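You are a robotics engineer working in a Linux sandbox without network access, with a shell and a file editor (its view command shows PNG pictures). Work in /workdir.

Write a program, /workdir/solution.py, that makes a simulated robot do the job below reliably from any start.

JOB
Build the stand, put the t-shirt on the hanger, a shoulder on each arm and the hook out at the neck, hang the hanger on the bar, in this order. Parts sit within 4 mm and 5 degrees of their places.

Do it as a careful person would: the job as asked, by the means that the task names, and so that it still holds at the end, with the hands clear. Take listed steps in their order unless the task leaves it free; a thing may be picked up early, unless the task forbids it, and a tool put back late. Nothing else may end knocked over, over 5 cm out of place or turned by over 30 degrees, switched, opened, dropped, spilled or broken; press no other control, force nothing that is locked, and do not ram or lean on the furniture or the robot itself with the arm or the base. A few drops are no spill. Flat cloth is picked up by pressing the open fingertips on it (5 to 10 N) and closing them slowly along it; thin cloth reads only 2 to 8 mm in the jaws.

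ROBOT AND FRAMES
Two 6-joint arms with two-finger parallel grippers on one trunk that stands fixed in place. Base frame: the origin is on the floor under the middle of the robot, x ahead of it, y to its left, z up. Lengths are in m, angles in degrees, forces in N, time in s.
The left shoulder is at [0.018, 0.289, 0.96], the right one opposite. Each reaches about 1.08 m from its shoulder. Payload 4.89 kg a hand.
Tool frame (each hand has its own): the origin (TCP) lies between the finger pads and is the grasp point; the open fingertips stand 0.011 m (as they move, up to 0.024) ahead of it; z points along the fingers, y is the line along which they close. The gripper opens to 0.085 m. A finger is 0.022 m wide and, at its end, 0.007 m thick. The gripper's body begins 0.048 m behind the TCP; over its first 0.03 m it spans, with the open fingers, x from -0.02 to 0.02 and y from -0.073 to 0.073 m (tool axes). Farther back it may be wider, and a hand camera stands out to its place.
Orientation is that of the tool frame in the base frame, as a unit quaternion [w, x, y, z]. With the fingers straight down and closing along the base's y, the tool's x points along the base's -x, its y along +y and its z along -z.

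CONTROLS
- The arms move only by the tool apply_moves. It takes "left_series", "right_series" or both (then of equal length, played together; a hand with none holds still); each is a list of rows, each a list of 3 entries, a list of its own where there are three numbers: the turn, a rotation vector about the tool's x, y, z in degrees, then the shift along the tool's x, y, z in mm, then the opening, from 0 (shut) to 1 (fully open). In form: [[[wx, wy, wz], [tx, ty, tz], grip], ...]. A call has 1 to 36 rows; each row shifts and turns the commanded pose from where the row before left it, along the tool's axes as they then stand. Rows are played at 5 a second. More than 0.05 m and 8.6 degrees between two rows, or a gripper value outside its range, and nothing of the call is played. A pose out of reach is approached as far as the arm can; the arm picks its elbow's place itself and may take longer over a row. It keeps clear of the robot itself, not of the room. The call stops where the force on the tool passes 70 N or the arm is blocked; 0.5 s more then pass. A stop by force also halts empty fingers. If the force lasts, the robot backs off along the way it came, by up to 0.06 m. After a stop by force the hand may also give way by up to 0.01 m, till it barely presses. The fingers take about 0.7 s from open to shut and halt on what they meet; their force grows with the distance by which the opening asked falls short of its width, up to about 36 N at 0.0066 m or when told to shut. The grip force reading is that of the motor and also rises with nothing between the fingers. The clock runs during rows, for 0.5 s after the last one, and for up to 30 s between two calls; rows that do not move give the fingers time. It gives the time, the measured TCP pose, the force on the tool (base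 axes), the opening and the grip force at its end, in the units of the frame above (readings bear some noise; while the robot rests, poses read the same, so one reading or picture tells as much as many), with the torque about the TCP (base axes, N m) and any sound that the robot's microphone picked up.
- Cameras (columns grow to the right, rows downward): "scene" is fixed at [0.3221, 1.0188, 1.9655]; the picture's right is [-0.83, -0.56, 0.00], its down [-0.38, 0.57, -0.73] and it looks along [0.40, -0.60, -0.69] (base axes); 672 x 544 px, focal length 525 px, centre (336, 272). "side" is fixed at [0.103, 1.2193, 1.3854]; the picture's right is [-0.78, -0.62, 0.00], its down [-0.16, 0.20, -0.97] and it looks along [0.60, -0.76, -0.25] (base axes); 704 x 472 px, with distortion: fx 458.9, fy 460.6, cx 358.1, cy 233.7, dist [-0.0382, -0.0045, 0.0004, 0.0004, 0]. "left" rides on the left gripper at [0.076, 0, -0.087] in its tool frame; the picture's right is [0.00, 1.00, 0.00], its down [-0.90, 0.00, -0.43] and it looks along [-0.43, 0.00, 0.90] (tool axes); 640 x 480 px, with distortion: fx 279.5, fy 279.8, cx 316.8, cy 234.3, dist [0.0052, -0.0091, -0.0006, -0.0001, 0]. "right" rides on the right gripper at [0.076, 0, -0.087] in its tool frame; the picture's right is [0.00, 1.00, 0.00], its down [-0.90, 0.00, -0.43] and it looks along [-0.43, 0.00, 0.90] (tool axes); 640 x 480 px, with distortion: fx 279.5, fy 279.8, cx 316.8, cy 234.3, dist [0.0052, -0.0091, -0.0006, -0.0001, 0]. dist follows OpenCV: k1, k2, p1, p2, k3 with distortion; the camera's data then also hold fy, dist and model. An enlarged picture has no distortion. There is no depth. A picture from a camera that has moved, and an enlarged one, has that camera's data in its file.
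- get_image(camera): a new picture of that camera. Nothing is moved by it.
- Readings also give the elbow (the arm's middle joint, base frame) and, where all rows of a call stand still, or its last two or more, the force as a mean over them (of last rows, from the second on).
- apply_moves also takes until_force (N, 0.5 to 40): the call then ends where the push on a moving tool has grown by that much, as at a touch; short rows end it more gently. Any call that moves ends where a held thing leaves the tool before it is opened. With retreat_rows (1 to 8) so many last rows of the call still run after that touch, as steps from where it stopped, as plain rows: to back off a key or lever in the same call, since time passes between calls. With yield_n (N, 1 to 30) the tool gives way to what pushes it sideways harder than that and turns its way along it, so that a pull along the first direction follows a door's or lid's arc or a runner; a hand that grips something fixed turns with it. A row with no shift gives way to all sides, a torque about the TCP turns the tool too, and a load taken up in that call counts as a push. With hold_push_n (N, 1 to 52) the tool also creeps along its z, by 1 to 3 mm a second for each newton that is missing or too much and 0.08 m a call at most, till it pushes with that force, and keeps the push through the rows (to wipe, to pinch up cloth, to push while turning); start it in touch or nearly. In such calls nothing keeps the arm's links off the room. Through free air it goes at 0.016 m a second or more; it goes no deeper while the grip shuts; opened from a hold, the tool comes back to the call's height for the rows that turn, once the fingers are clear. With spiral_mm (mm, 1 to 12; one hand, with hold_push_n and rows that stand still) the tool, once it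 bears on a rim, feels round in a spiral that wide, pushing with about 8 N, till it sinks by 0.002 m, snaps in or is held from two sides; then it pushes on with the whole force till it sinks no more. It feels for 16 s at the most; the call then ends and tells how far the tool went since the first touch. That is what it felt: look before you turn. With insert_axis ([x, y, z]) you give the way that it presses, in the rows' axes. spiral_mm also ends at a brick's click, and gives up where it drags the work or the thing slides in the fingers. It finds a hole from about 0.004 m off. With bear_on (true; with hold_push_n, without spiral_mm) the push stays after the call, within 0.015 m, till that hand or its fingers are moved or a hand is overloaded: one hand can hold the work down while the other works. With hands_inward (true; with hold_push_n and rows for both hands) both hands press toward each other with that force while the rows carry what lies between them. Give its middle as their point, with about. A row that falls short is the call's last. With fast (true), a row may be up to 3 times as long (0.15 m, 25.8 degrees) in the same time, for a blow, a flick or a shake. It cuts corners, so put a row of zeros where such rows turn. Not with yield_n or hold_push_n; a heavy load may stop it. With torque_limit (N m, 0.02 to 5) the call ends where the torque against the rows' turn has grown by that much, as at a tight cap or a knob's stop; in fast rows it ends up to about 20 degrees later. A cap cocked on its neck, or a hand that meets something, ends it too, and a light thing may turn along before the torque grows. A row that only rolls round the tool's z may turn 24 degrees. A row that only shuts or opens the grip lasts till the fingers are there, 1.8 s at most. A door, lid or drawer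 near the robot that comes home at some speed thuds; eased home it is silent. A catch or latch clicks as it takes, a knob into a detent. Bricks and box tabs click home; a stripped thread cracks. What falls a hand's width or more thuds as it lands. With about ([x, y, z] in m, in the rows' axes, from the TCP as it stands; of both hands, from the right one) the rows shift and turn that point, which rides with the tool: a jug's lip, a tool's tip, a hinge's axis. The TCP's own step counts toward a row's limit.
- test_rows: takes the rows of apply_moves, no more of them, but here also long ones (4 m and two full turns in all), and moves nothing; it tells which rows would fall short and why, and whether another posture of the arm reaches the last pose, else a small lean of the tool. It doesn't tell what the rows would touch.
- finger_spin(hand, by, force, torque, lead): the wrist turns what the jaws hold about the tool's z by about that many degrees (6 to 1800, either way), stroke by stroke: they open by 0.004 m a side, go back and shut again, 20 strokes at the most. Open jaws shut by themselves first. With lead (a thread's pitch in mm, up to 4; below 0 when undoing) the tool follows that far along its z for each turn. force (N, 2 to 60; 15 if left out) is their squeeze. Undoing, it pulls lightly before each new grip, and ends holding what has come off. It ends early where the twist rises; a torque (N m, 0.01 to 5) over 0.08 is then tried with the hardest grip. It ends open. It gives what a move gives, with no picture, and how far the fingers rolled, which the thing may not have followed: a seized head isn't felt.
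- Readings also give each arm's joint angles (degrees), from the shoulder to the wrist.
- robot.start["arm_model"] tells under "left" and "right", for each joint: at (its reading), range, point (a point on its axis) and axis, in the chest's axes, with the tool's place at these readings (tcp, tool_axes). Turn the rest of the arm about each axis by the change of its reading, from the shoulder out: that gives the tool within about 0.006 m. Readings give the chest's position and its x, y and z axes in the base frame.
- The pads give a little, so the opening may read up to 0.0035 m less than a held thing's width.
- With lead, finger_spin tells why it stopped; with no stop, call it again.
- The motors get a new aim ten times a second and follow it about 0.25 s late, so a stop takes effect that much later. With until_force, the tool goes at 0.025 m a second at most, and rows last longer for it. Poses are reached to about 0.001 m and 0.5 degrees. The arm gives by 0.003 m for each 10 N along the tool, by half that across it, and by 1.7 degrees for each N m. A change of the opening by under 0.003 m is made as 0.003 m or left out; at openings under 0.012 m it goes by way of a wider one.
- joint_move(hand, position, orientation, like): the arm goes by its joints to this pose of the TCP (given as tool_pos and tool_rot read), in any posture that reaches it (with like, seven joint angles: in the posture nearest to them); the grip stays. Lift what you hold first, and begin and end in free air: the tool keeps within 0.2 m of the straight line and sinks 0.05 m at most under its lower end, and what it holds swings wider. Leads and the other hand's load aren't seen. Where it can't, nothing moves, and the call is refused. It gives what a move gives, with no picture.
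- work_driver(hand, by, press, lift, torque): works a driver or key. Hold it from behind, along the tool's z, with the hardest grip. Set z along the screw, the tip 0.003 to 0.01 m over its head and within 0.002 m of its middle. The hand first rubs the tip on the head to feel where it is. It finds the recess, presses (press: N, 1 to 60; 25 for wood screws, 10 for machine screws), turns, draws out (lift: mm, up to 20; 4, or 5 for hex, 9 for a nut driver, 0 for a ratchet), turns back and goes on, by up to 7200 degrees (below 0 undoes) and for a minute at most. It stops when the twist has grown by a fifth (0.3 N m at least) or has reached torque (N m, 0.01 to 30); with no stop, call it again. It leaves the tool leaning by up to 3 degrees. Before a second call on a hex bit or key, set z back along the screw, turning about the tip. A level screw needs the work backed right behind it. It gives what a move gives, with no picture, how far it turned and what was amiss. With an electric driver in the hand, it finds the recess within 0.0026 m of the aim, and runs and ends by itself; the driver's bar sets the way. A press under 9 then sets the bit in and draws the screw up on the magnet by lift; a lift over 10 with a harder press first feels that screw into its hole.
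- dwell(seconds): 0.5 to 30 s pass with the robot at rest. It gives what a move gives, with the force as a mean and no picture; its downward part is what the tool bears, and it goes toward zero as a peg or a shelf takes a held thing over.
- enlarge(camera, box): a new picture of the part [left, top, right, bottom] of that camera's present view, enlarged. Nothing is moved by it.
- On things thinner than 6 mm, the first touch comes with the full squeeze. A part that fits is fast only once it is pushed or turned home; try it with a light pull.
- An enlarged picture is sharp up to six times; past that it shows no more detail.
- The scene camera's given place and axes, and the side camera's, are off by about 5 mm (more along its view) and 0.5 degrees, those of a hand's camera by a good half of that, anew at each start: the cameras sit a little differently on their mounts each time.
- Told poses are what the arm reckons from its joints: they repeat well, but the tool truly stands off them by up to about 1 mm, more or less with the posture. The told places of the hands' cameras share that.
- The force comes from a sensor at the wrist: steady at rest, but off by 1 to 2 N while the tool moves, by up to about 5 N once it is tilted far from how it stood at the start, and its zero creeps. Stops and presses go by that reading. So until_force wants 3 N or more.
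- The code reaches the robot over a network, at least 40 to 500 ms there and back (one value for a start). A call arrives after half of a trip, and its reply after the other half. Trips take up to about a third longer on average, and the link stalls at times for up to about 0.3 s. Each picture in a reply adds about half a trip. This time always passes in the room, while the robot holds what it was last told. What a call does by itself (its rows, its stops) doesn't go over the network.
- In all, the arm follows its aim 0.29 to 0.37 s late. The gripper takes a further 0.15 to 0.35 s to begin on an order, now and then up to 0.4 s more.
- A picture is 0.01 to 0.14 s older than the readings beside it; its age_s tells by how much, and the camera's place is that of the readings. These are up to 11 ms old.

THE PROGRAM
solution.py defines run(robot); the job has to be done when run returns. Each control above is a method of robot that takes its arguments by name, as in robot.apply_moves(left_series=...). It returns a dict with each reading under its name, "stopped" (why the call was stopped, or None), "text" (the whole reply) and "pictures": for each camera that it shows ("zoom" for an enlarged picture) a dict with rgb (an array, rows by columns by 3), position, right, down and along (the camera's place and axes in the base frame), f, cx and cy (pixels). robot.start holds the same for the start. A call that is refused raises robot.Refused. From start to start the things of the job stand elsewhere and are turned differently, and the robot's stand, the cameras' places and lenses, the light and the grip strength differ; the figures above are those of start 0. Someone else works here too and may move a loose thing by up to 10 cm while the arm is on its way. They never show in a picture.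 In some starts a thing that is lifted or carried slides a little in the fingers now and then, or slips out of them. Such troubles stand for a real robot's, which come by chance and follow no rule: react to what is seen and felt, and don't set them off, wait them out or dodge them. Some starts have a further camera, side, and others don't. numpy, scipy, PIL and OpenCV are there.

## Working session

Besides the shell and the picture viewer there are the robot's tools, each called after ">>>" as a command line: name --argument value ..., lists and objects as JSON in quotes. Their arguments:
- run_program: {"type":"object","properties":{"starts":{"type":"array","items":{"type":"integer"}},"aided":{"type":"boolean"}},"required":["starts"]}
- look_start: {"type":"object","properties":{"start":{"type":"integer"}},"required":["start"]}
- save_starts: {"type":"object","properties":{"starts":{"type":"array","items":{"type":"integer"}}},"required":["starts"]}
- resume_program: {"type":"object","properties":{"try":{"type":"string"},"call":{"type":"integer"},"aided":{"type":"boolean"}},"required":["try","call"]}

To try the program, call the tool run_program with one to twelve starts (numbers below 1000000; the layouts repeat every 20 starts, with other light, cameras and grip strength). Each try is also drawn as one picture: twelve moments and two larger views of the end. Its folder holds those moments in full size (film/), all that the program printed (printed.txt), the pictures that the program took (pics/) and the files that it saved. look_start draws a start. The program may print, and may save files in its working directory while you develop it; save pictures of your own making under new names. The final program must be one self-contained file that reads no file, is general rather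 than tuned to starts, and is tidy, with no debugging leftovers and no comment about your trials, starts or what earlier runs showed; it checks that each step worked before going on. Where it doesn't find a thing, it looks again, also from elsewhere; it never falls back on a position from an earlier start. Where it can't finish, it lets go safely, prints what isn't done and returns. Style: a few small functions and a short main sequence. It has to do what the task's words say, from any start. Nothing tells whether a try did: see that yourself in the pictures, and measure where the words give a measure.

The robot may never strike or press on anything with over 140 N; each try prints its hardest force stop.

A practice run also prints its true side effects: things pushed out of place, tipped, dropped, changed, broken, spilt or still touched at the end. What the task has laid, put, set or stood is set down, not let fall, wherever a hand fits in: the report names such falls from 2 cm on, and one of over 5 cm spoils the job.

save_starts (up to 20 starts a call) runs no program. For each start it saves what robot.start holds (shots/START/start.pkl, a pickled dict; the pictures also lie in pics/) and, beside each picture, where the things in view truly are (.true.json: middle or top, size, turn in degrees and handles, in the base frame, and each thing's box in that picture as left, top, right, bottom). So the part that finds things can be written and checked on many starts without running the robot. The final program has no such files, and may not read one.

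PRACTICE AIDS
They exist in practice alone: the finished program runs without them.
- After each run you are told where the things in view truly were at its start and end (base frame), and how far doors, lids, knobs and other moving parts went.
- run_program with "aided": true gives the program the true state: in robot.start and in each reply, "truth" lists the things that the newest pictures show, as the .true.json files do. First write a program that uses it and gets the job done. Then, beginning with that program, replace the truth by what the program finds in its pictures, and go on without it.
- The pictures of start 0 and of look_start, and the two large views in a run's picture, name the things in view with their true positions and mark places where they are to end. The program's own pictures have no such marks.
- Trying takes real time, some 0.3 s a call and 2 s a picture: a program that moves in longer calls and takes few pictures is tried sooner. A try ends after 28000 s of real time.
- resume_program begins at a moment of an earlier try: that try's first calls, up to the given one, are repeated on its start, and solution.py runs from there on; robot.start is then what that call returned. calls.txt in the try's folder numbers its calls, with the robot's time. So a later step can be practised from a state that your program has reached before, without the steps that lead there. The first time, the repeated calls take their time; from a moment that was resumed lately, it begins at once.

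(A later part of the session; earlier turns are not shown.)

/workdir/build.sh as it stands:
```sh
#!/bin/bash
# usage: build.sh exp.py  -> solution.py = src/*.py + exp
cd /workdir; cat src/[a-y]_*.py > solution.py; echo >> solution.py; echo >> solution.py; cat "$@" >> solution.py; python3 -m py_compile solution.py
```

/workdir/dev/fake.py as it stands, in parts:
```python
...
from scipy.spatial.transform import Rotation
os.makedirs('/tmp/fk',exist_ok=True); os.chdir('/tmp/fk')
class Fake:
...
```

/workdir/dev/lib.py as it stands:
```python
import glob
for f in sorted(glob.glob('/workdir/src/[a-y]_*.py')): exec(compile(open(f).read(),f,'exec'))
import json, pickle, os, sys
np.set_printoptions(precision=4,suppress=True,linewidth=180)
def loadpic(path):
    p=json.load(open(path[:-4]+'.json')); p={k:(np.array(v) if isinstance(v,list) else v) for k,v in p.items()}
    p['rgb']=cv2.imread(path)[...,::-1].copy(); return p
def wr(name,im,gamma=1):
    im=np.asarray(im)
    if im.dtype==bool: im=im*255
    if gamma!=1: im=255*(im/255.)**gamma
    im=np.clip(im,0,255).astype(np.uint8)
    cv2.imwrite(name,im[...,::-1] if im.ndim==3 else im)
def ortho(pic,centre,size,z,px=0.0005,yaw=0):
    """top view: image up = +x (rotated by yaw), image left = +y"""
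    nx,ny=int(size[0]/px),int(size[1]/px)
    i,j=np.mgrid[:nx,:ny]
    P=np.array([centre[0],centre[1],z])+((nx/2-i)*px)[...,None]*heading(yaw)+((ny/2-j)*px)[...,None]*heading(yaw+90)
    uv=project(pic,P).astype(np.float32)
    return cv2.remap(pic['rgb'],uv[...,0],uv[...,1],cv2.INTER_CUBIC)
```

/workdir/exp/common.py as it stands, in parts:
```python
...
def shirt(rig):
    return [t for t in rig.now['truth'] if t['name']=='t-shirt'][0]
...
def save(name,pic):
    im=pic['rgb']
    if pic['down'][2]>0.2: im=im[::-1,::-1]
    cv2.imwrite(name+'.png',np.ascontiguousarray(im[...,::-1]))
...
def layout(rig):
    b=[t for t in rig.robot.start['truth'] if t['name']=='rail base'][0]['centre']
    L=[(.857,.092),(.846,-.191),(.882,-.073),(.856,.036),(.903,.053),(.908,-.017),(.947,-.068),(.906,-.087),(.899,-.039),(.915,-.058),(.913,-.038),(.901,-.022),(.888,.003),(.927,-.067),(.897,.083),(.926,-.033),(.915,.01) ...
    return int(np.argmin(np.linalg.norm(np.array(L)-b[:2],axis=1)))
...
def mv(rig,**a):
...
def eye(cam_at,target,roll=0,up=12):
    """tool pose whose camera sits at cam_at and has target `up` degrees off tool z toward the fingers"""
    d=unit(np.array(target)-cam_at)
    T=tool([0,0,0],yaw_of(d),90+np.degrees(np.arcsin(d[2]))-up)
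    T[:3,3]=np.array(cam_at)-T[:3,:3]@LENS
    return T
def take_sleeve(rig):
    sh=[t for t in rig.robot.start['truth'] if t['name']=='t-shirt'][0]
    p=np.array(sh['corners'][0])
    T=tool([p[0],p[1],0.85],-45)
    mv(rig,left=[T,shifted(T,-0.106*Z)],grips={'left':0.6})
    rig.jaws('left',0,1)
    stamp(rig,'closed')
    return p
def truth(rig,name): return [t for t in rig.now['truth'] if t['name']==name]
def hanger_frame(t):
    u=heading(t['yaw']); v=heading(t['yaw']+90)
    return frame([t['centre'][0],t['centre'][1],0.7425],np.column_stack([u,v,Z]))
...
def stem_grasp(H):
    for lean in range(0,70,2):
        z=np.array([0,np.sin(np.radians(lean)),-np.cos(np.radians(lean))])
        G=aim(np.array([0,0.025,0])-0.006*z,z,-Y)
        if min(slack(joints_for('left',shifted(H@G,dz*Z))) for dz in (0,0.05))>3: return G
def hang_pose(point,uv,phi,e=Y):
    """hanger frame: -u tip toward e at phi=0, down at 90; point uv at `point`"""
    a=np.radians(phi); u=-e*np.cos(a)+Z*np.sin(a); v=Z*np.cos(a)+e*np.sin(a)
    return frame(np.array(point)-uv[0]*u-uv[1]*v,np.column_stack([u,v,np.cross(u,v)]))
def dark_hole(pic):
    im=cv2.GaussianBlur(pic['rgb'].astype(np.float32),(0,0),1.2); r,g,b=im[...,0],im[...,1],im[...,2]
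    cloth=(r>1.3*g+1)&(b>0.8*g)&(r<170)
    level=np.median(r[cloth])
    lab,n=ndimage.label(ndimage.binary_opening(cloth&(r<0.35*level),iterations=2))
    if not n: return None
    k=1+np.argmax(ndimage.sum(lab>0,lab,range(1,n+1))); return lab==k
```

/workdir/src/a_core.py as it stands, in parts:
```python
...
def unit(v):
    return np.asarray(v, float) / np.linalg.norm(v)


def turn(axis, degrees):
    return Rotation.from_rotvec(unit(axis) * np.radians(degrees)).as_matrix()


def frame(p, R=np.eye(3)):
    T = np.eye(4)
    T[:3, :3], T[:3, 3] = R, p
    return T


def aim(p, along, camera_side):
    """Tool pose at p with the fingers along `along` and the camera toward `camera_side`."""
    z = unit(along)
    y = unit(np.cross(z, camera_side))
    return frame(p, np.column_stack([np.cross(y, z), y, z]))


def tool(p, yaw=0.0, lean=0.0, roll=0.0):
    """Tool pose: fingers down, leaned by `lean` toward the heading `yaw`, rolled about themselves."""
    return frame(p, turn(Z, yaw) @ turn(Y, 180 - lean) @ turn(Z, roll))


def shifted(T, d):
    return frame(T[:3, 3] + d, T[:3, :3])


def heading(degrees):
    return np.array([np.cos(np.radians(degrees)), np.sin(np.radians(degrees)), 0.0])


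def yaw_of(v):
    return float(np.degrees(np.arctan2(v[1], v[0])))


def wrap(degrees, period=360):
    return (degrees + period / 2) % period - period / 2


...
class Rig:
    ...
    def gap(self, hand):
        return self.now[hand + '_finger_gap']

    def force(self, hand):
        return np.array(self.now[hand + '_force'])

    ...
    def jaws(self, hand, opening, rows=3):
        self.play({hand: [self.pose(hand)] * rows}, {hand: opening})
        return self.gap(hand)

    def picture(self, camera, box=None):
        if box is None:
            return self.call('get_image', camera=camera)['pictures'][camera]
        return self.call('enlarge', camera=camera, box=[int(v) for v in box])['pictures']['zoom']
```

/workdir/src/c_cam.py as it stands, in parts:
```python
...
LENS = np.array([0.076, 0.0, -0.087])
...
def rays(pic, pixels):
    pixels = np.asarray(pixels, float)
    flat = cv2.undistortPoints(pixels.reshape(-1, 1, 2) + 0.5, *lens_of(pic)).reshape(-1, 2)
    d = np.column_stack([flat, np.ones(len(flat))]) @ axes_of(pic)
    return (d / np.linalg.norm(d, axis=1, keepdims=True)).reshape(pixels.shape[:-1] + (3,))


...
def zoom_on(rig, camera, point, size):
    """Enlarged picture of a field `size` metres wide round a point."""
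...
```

View /tmp/m1.png

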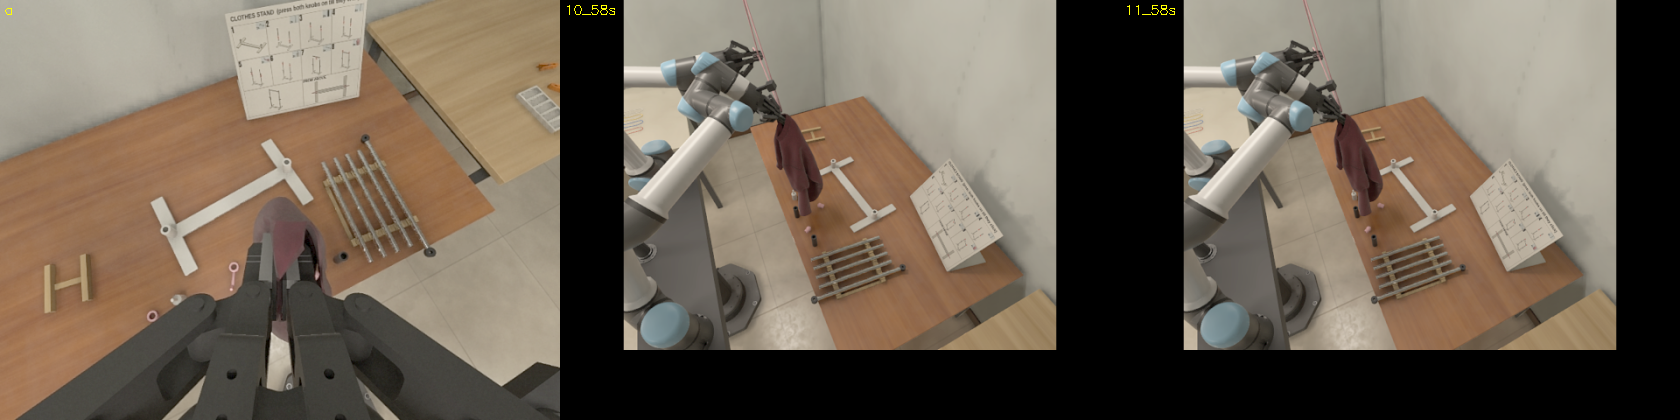

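```bash
cd /workdir
cat >> exp/common.py <<'E'
def meet(lines):
    A=sum(np.eye(3)-np.outer(d,d) for p,d in lines); b=sum((np.eye(3)-np.outer(d,d))@p for p,d in lines)
    return np.linalg.solve(A,b)
def look_down(cam_at,target,yaw):
    """tool pose with the camera at cam_at, its axis through target; picture's up toward heading yaw"""
    d=unit(np.array(target)-cam_at); r=unit(np.cross(d,heading(yaw))); dn=np.cross(d,r)
    R=np.column_stack([-0.903*dn-0.43*d,r,-0.43*dn+0.903*d]); u,_,vt=np.linalg.svd(R); R=u@vt
    return frame(np.array(cam_at)-R@LENS,R)
E
cat > exp/sh10.py <<'E'
def run(robot):
    rig=Rig(robot)
    n=layout(rig)
    two=(0.03,-0.012,0.018,0,0.45,0); edge=(0.032,-0.016,-0.03,-20,0.3,0.02)
    az,(gf,gl,gu,r,op,slide),hroll,hlean,pend={16:(-110,two,90,90,15),18:(-110,two,90,65,45),11:(-110,two,60,80,30),
      15:(-100,two,110,80,15),13:(-120,two,90,80,30),14:(-100,edge,90,80,30),0:(-100,edge,120,70,30)}[n]
    log=open('log.txt','w')
    def note(m):
        log.write(f"t={rig.now['clock']} {m} gaps {rig.gap('left')} {rig.gap('right')} F {rig.force('right')} {[(t['yaw'],t['tilt']) for t in truth(rig,'hanger')]}\n"); log.flush()
    H0=hanger_frame(truth(rig,'hanger')[0])
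    C=np.array([0.63,0.24,1.40]); f=45; F=heading(f); L=heading(f+90); roll=-130-(az+110)
    def hand(p,r=0): return frame(p,turn(F,r)@aim(p,F,-Z)[:3,:3])
    N=np.array([0.6,0.19,1.13])
    mv(rig,left=tool([0.6,0.45,1.05],-45),right=hand(N-0.15*F))
    p=take_sleeve(rig)
    mv(rig,left=[tool([p[0],p[1],1.0],-45),tool(C+[0,0.12,0],-20,15,roll/2),tool(C,-20,15,roll)],rest=6)
    rig.picture('right')
    d=wrap(az-yaw_of(np.array(shirt(rig)['neck'])-C-[0.002,0.008,0])); roll-=d
    if abs(d)>7:
        mv(rig,left=tool(C,-20,15,roll),swing=4,rest=4)
    save('a',rig.picture('right'))
    N=np.array(shirt(rig)['neck']); a=yaw_of(N-C-[0.002,0.008,0]); note(f'a roll {roll} az {a}')
    G=N+0.032*heading(a-90)+0.058*Z+gf*F+gl*L+gu*Z
    mv(rig,right=[hand(G-0.065*F,r),hand(G-0.045*F,r),hand(G-0.03*F,r),hand(G-0.015*F,r),hand(G,r),hand(G+slide*Z+0.3*slide*L,r)],grips={'right':op})
    save('c',rig.picture('right'))
    rig.jaws('right',0,1); note('grasp')
    if rig.gap('right')<0.0007: return
    hd=30; P=np.array([0.58,0.0,1.30]); TR=tool(P,hd,hlean,hroll)
    mv(rig,left=tool([0.73,0.22,1.28],-20,20,roll*0.6),right=tool([0.61,0.17,1.19],40,85,hroll*0.7))
    rig.jaws('left',0.35,1)
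    M=P+0.06*heading(hd+70)-0.05*Z
    views=[look_down(M+[-0.03,0.13,0.2],M,0),look_down(M+[0.06,0.14,0.18],M,-20)]
    mv(rig,left=[tool([0.68,0.3,1.36],-10,20,roll*0.2),views[0]],right=[tool([0.58,0.05,1.27],hd,hlean,hroll),TR],rest=4)
    lines=[]
    for k,V in enumerate(views):
        if k: mv(rig,left=V)
        pic=zoom_on(rig,'left',M,0.3); m=dark_hole(pic)
        if m is not None:
            yy,xx=np.nonzero(m); lines.append((np.array(pic['position']),rays(pic,[xx.mean(),yy.mean()]))); pts=np.column_stack([xx,yy])
            pic['rgb']=pic['rgb'].copy(); cv2.circle(pic['rgb'],(int(xx.mean()),int(yy.mean())),3,(0,255,0),-1)
        save(f'v{k}',pic)
    save('vr',rig.picture('right'))
    if len(lines)<2: return
    N=meet(lines); E=P+0.02*TR[:3,2]
    ea=np.clip(yaw_of(N-E),55,120); note(f'hole {N-P} az {yaw_of(N-E):.0f} miss {[round(float(np.linalg.norm(np.cross(N-p,d))),4) for p,d in lines]}')
    if np.linalg.norm(N-M)>0.1: return
    G=stem_grasp(H0); T=H0@G; tip=(-0.184,-0.080); e=heading(ea)
    mv(rig,left=[tool([0.68,0.35,1.25],0,10),shifted(T,[-0.12,0,0.2]),shifted(T,0.04*Z),shifted(T,0.02*Z),T])
    rig.jaws('left',0,1)
    mv(rig,left=[shifted(T,0.04*Z),tool([0.72,0.42,1.05],0,45),hang_pose(N+0.12*e+0.06*Z,tip,100,e)@G,hang_pose(N+0.01*e+0.05*Z,tip,100,e)@G])
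    def snap(name):
        save(name,rig.picture('right')); save(name+'l',rig.picture('left')); save(name+'s',zoom_on(rig,'scene',P+[0,0.08,-0.08],0.7)); note(name)
    mv(rig,left=[hang_pose(N+0.002*e,tip,100,e)@G,hang_pose(N-0.07*Z,tip,95,e)@G],step=0.017); snap('h')
    e=heading(hd+50); E=P+0.024*TR[:3,2]+0.014*heading(hd-40)
    steps=[[(-0.04,-0.135,88),(0.04,-0.125,70),(0.11,-0.115,(70+pend)/2)],[(0.15,-0.11,pend),(0.18,-0.107,pend)],[(0.205,-0.10,pend)],[(0.228,-0.09,pend)],[(0.228,-0.05,pend),(0.2,-0.02,pend/2),(0.13,0.0,0)]]
    for k,st in enumerate(steps):
        mv(rig,left=[hang_pose(E,(u,v),phi,e)@G for u,v,phi in st],step=0.025,swing=7,rest=1); snap(f'i{k}')
        if rig.gap('right')<0.0007 or np.linalg.norm(rig.force('right'))>55: return
        if k==2 and np.linalg.norm(rig.force('right'))<6: return
    rig.jaws('right',0.5,1)
    mv(rig,right=[tool(P-0.06*heading(hd),hd,hlean,hroll/2),tool([0.42,-0.08,1.3],20,85,0)],rest=2); snap('z')
E
./build.sh exp/common.py exp/sh10.py; cat >> dev/fake.py <<'E'
E
python3 - <<'E'
s=open('/workdir/dev/fake.py').read()
s=s.replace("os.makedirs('/tmp/fk'","if 'dark_hole' in G:\n    def dh(pic):\n        m=np.zeros((480,640),bool); m[240,320]=1; return m\n    G['dark_hole']=dh; G['meet']=lambda l: np.array([0.58+float(os.environ.get('DX',0)),0.07,1.25])\nos.makedirs('/tmp/fk'").replace("[0,4,0]","[0,8,0]")
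open('/workdir/dev/fake.py','w').write(s)
exec(open('/workdir/dev/lib.py').read()); print(tool([0,0,0],0,90,90)[:3,0])
E
python3 dev/fake.py 16 18 11 15 13 14 0; DX=0.06 python3 dev/fake.py 16 18 11; DX=-0.05 python3 dev/fake.py 16 18 11
```

```text
[ 0.  1. -0.]
16 [22:27:50 t=6.3] closed gaps 0.002 0.085 F [0. 0. 0.] [0. 0. 0.]

run:405 > mv:292 Failed('left no reach [  -1.081   -6.4     81.386   96.436   49.8   -178.096] [0.572 0.144 1.346]')
18 [22:27:50 t=6.3] closed gaps 0.002 0.085 F [0. 0. 0.] [0. 0. 0.]

run:405 > mv:292 Failed('left no reach [  -1.081   -6.4     81.386   96.436   49.8   -178.096] [0.572 0.144 1.346]')
11 [22:27:50 t=6.3] closed gaps 0.002 0.085 F [0. 0. 0.] [0. 0. 0.]

run:405 > mv:292 Failed('left no reach [  -1.081   -6.4     81.386   96.436   49.8   -178.096] [0.572 0.144 1.346]')
15 [22:27:50 t=6.3] closed gaps 0.002 0.085 F [0. 0. 0.] [0. 0. 0.]

run:402 > mv:292 Failed('left no reach [   3.6    -12.03    87.301  109.747   62.621 -176.615] [0.522 0.127 1.354]')
13 [22:27:50 t=6.3] closed gaps 0.002 0.085 F [0. 0. 0.] [0. 0. 0.]

run:405 > mv:292 Failed('left no reach [  -1.081   -6.4     81.386   96.436   49.8   -178.096] [0.572 0.144 1.346]')
14 [22:27:50 t=6.5] closed gaps 0.002 0.085 F [0. 0. 0.] [0. 0. 0.]

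run:402 > mv:292 Failed('left no reach [   3.6    -12.03    87.301  109.747   62.621 -176.615] [0.522 0.127 1.354]')
0 [22:27:50 t=6.5] closed gaps 0.002 0.085 F [0. 0. 0.] [0. 0. 0.]

run:402 > mv:292 Failed('left no reach [   3.6    -12.03    87.301  109.747   62.621 -176.615] [0.522 0.127 1.354]')
16 [22:27:51 t=6.3] closed gaps 0.002 0.085 F [0. 0. 0.] [0. 0. 0.]

run:405 > mv:292 Failed('left no reach [  -1.081   -6.4     81.386   96.436   49.8   -178.096] [0.572 0.144 1.346]')
18 [22:27:51 t=6.3] closed gaps 0.002 0.085 F [0. 0. 0.] [0. 0. 0.]

run:405 > mv:292 Failed('left no reach [  -1.081   -6.4     81.386   96.436   49.8   -178.096] [0.572 0.144 1.346]')
11 [22:27:51 t=6.3] closed gaps 0.002 0.085 F [0. 0. 0.] [0. 0. 0.]

run:405 > mv:292 Failed('left no reach [  -1.081   -6.4     81.386   96.436   49.8   -178.096] [0.572 0.144 1.346]')
16 [22:27:52 t=6.3] closed gaps 0.002 0.085 F [0. 0. 0.] [0. 0. 0.]

run:405 > mv:292 Failed('left no reach [  -1.081   -6.4     81.386   96.436   49.8   -178.096] [0.572 0.144 1.346]')
18 [22:27:52 t=6.3] closed gaps 0.002 0.085 F [0. 0. 0.] [0. 0. 0.]

run:405 > mv:292 Failed('left no reach [  -1.081   -6.4     81.386   96.436   49.8   -178.096] [0.572 0.144 1.346]')
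11 [22:27:52 t=6.3] closed gaps 0.002 0.085 F [0. 0. 0.] [0. 0. 0.]

run:405 > mv:292 Failed('left no reach [  -1.081   -6.4     81.386   96.436   49.8   -178.096] [0.572 0.144 1.346]')
```

```bash
cd /workdir && ls -la . src exp dev && cat build.sh
```

```text
.:
total 68
drwxr-xr-x 10 agent agent  4096 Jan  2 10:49 .
drwxr-xr-x 22 root  root   4096 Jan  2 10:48 ..
drwxr-xr-x  2 agent agent  4096 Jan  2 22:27 __pycache__
-rwxr-xr-x  1 agent agent   218 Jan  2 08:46 build.sh
drwxr-xr-x  2 agent agent  4096 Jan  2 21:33 dev
drwxr-xr-x  2 agent agent  4096 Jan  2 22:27 exp
drwxr-xr-x  2 agent agent  4096 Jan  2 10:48 pics
drwxr-xr-x 38 agent agent  4096 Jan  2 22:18 runs
drwxr-xr-x 22 agent agent  4096 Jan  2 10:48 shots
-rw-r--r--  1 agent agent 19384 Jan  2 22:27 solution.py
drwxr-xr-x  2 agent agent  4096 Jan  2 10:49 src
drwxr-xr-x  3 agent agent  4096 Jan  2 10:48 start0

dev:
total 7452
drwxr-xr-x  2 agent agent    4096 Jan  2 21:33 .
drwxr-xr-x 10 agent agent    4096 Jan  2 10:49 ..
-rw-r--r--  1 agent agent    2742 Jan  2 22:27 fake.py
-rwxr-xr-x  1 agent agent     249 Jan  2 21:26 g.sh
-rw-r--r--  1 agent agent     546 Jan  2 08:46 kin.py
-rw-r--r--  1 agent agent    1013 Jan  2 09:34 lib.py
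-rw-r--r--  1 agent agent 1133136 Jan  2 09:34 m.png
-rw-r--r--  1 agent agent 1395008 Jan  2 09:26 m2.png
-rwxr-xr-x  1 agent agent     578 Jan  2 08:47 mont.py
-rw-r--r--  1 agent agent 3106442 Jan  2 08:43 scenes0.png
-rw-r--r--  1 agent agent 1954356 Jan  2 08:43 scenes1.png
-rw-r--r--  1 agent agent     823 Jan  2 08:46 t1.py

exp:
total 68
drwxr-xr-x  2 agent agent 4096 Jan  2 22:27 .
drwxr-xr-x 10 agent agent 4096 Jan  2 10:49 ..
-rw-r--r--  1 agent agent 5711 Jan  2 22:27 common.py
-rw-r--r--  1 agent agent 2111 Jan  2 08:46 look1.py
-rw-r--r--  1 agent agent 1269 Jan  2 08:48 sh1.py
-rw-r--r--  1 agent agent 4100 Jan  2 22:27 sh10.py
-rw-r--r--  1 agent agent  879 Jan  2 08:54 sh2.py
-rw-r--r--  1 agent agent 1877 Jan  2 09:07 sh3.py
-rw-r--r--  1 agent agent 2100 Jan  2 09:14 sh4.py
-rw-r--r--  1 agent agent 1211 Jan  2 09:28 sh5.py
-rw-r--r--  1 agent agent 1307 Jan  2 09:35 sh6.py
-rw-r--r--  1 agent agent 2604 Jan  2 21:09 sh7.py
-rw-r--r--  1 agent agent 4245 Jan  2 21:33 sh8.py
-rw-r--r--  1 agent agent 1620 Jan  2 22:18 sh9.py

src:
total 24
drwxr-xr-x  2 agent agent 4096 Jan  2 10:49 .
drwxr-xr-x 10 agent agent 4096 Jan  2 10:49 ..
-rw-r--r--  1 agent agent 4845 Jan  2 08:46 a_core.py
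-rw-r--r--  1 agent agent 2640 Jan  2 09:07 b_kin.py
-rw-r--r--  1 agent agent 2086 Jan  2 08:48 c_cam.py
#!/bin/bash
# usage: build.sh exp.py  -> solution.py = src/*.py + exp
cd /workdir; cat src/[a-y]_*.py > solution.py; echo >> solution.py; echo >> solution.py; cat "$@" >> solution.py; python3 -m py_compile solution.py
```

```bash
cd /workdir && cat src/a_core.py src/b_kin.py src/c_cam.py
```

```text
import numpy as np
import cv2
from scipy import ndimage, optimize
from scipy.spatial.transform import Rotation

HANDS = ('left', 'right')
OTHER = {'left': 'right', 'right': 'left'}
SIDE = {'left': 1, 'right': -1}
X, Y, Z = np.eye(3)
SPAN = 0.085


class Failed(Exception):
    """A step did not work."""


def unit(v):
    return np.asarray(v, float) / np.linalg.norm(v)


def turn(axis, degrees):
    return Rotation.from_rotvec(unit(axis) * np.radians(degrees)).as_matrix()


def frame(p, R=np.eye(3)):
    T = np.eye(4)
    T[:3, :3], T[:3, 3] = R, p
    return T


def aim(p, along, camera_side):
    """Tool pose at p with the fingers along `along` and the camera toward `camera_side`."""
    z = unit(along)
    y = unit(np.cross(z, camera_side))
    return frame(p, np.column_stack([np.cross(y, z), y, z]))


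def tool(p, yaw=0.0, lean=0.0, roll=0.0):
    """Tool pose: fingers down, leaned by `lean` toward the heading `yaw`, rolled about themselves."""
    return frame(p, turn(Z, yaw) @ turn(Y, 180 - lean) @ turn(Z, roll))


def shifted(T, d):
    return frame(T[:3, 3] + d, T[:3, :3])


def heading(degrees):
    return np.array([np.cos(np.radians(degrees)), np.sin(np.radians(degrees)), 0.0])


def yaw_of(v):
    return float(np.degrees(np.arctan2(v[1], v[0])))


def wrap(degrees, period=360):
    return (degrees + period / 2) % period - period / 2


def angle_between(A, B):
    return float(np.degrees(Rotation.from_matrix(A[:3, :3].T @ B[:3, :3]).magnitude()))


def blend(A, B, s):
    w = Rotation.from_matrix(A[:3, :3].T @ B[:3, :3]).as_rotvec()
    return frame(A[:3, 3] + s * (B[:3, 3] - A[:3, 3]), A[:3, :3] @ Rotation.from_rotvec(w * s).as_matrix())


def steps_between(A, B, step, swing):
    return max(1, int(np.ceil(max(np.linalg.norm(B[:3, 3] - A[:3, 3]) / step, angle_between(A, B) / swing))))


def rows_of(start, poses, grip):
    rows = []
    for k, T in enumerate(poses):
        D = np.linalg.inv(start) @ T
        rows.append([np.degrees(Rotation.from_matrix(D[:3, :3]).as_rotvec()).tolist(), (D[:3, 3] * 1000).tolist(),
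                     float(grip[k] if np.ndim(grip) else grip)])
        start = T
    return rows


class Rig:
    def __init__(self, robot):
        self.robot = robot
        self.now = dict(robot.start)
        self.grip = {h: (1.0 if self.now[h + '_finger_gap'] > 0.08 else 0.0 if self.now[h + '_grip_force'] > 5 else self.now[h + '_finger_gap'] / SPAN) for h in HANDS}

    def call(self, name, **args):
        reply = getattr(self.robot, name)(**args)
        self.now.update(reply)
        return reply

    def pose(self, hand):
        w, x, y, z = self.now[hand + '_tool_rot']
        return frame(self.now[hand + '_tool_pos'], Rotation.from_quat([x, y, z, w]).as_matrix())

    def gap(self, hand):
        return self.now[hand + '_finger_gap']

    def force(self, hand):
        return np.array(self.now[hand + '_force'])

    def joints(self, hand):
        return np.delete(np.array(self.now[hand + '_joint angles']), 2)

    def play(self, paths, grips=None, **options):
        """Plays equally long lists of poses; returns why it was stopped, or None."""
        self.grip.update(grips or {})
        rows = {h: rows_of(self.pose(h), path, self.grip[h]) for h, path in paths.items()}
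        for h in paths:
            self.grip[h] = rows[h][-1][2]
        count = len(next(iter(rows.values())))
        for k in range(0, count, 36):
            reply = self.call('apply_moves', **{h + '_series': r[k:k + 36] for h, r in rows.items()}, **options)
            if reply['stopped']:
                return reply['stopped']
        return None

    def move(self, step=0.04, swing=8.0, rest=0, grips=None, options=None, **goals):
        """Straight moves through one pose or a list of poses for each hand named."""
        goals = {h: (g if isinstance(g, list) else [g]) for h, g in goals.items()}
        at = {h: self.pose(h) for h in goals}
        paths = {h: [] for h in goals}
        for k in range(len(next(iter(goals.values())))):
            n = max(steps_between(at[h], goals[h][k], step, swing) for h in goals)
            for h in goals:
                paths[h] += [blend(at[h], goals[h][k], (i + 1) / n) for i in range(n)]
                at[h] = goals[h][k]
        for h in goals:
            paths[h] += [at[h]] * rest
        return self.play(paths, grips, **(options or {}))

    def go(self, hand, goal, **args):
        return self.move(**{hand: goal}, **args)

    def jaws(self, hand, opening, rows=3):
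        self.play({hand: [self.pose(hand)] * rows}, {hand: opening})
        return self.gap(hand)

    def picture(self, camera, box=None):
        if box is None:
            return self.call('get_image', camera=camera)['pictures'][camera]
        return self.call('enlarge', camera=camera, box=[int(v) for v in box])['pictures']['zoom']


# ---------------------------------------------------------------- the arms

SHOULDER = np.array([0.06, 0.42, 0.96])
UPPER, FORE, OFFSET, WRIST, HAND_LENGTH = 0.425, 0.392, 0.134, 0.1, 0.242
TOOL_AT_ZERO = np.array([[-1.0, 0, 0], [0, 0, -1], [0, -1, 0]])
LIMITS = np.array([[-170, 170], [-95, 112], [2, 164], [-66, 273], [-170, 170], [-175, 175]], float)
MIRROR = np.diag([1.0, -1, 1, 1])


def rot(k, degrees):
    c, s = np.cos(np.radians(degrees)), np.sin(np.radians(degrees))
    i, j = (k + 1) % 3, (k + 2) % 3
    R = np.eye(3)
    R[i, i], R[i, j], R[j, i], R[j, j] = c, -s, s, c
    return R


def links(hand, q):
    """Tool pose and the corner points of the arm for six joint angles."""
    R1 = rot(2, -q[0])
    R2 = R1 @ rot(1, q[1])
    R3 = R2 @ rot(1, q[2])
    R4 = R3 @ rot(1, -q[3])
    R = R4 @ rot(0, q[4]) @ rot(1, q[5]) @ TOOL_AT_ZERO
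    out = R1[:, 1]
    elbow = SHOULDER + UPPER * R2[:, 2]
    fore = elbow + FORE * R3[:, 2]
    knee = fore - OFFSET * out
    wrist = knee + WRIST * R4[:, 0]
    T = frame(wrist + HAND_LENGTH * R[:, 2], R)
    points = np.array([SHOULDER - 0.138 * out, elbow - 0.138 * out, elbow - 0.007 * out, fore - 0.007 * out, knee, wrist])
    return (T, points) if hand == 'left' else (MIRROR @ T @ MIRROR, points * [1, -1, 1])


def joints_for(hand, T, flip=1):
    """Joint angles that reach T with the elbow up, or None; `flip` picks the wrist's side."""
    T = T if hand == 'left' else MIRROR @ T @ MIRROR
    w = T[:3, 3] - HAND_LENGTH * T[:3, 2] - SHOULDER
    radius = np.hypot(w[0], w[1])
    if radius < OFFSET + 0.01:
        return None
    swing = np.degrees(np.arctan2(w[1], w[0]) + np.arcsin(OFFSET / radius))
    R1 = rot(2, -swing)
    w, R = R1 @ w, R1 @ T[:3, :3] @ TOOL_AT_ZERO.T
    q5 = flip * np.degrees(np.arccos(np.clip(R[1, 1], -1, 1)))
    pitch = np.arctan2(flip * R[0, 1], flip * R[2, 1])
    q6 = np.degrees(np.arctan2(flip * R[1, 0], -flip * R[1, 2]))
    x, z = w[0] - WRIST * np.cos(pitch), w[2] + WRIST * np.sin(pitch)
    c = (x * x + z * z - UPPER ** 2 - FORE ** 2) / (2 * UPPER * FORE)
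    if abs(c) > 1:
        return None
    q3 = np.arccos(c)
    q2 = np.arctan2(x, z) - np.arctan2(FORE * np.sin(q3), UPPER + FORE * np.cos(q3))
    q4 = wrap(np.degrees(q2 + q3 - pitch) - 103.5) + 103.5
    return np.array([-swing, np.degrees(q2), np.degrees(q3), q4, q5, q6])


def slack(q):
    """How far, in degrees, a posture is from the joints' ends, the stretched elbow and the lined-up wrist."""
    if q is None:
        return -100.0
    return float(min(np.min(q - LIMITS[:, 0]), np.min(LIMITS[:, 1] - q), q[2] - 12, abs(q[4]) - 15, 165 - abs(q[4])))


# ---------------------------------------------------------------- cameras

LENS = np.array([0.076, 0.0, -0.087])


def axes_of(pic):
    return np.array([pic['right'], pic['down'], pic['along']], float)


def lens_of(pic):
    K = np.array([[pic['f'], 0, pic['cx']], [0, pic.get('fy', pic['f']), pic['cy']], [0, 0, 1.0]])
    return K, np.array(pic.get('dist', np.zeros(5)), float)


def project(pic, points):
    """Pixel coordinates (pixel centres at whole numbers) of points in the base frame."""
    c = (np.asarray(points, float) - pic['position']) @ axes_of(pic).T
    K, (k1, k2, p1, p2, k3) = lens_of(pic)
    depth = np.maximum(c[..., 2], 1e-4)
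    x, y = c[..., 0] / depth, c[..., 1] / depth
    r2 = np.minimum(x * x + y * y, 3.0)
    gain = 1 + r2 * (k1 + r2 * (k2 + r2 * k3))
    u = x * gain + 2 * p1 * x * y + p2 * (r2 + 2 * x * x)
    v = y * gain + p1 * (r2 + 2 * y * y) + 2 * p2 * x * y
    return np.stack([K[0, 0] * u + K[0, 2], K[1, 1] * v + K[1, 2]], -1) - 0.5


def rays(pic, pixels):
    pixels = np.asarray(pixels, float)
    flat = cv2.undistortPoints(pixels.reshape(-1, 1, 2) + 0.5, *lens_of(pic)).reshape(-1, 2)
    d = np.column_stack([flat, np.ones(len(flat))]) @ axes_of(pic)
    return (d / np.linalg.norm(d, axis=1, keepdims=True)).reshape(pixels.shape[:-1] + (3,))


def on_level(pic, pixels, z):
    d = rays(pic, pixels)
    return pic['position'] + d * ((z - pic['position'][2]) / d[..., 2:])


def zoom_on(rig, camera, point, size):
    """Enlarged picture of a field `size` metres wide round a point."""
    pic = dict(rig.robot.start['pictures'][camera])
    if camera in HANDS:
        T = rig.pose(camera)
        R = T[:3, :3]
        pic.update(position=T[:3, 3] + R @ LENS, right=R @ Y, down=R @ [-0.903, 0, -0.43], along=R @ [-0.43, 0, 0.903])
    full = np.array(pic['rgb'].shape[1::-1])
    half = full / 2 * np.clip(size * pic['f'] / np.linalg.norm(point - pic['position']) / full[0], 1 / 6, 1)
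    middle = np.clip(project(pic, point), half, full - half)
    return rig.picture(camera, np.round(np.r_[middle - half, middle + half]))
```

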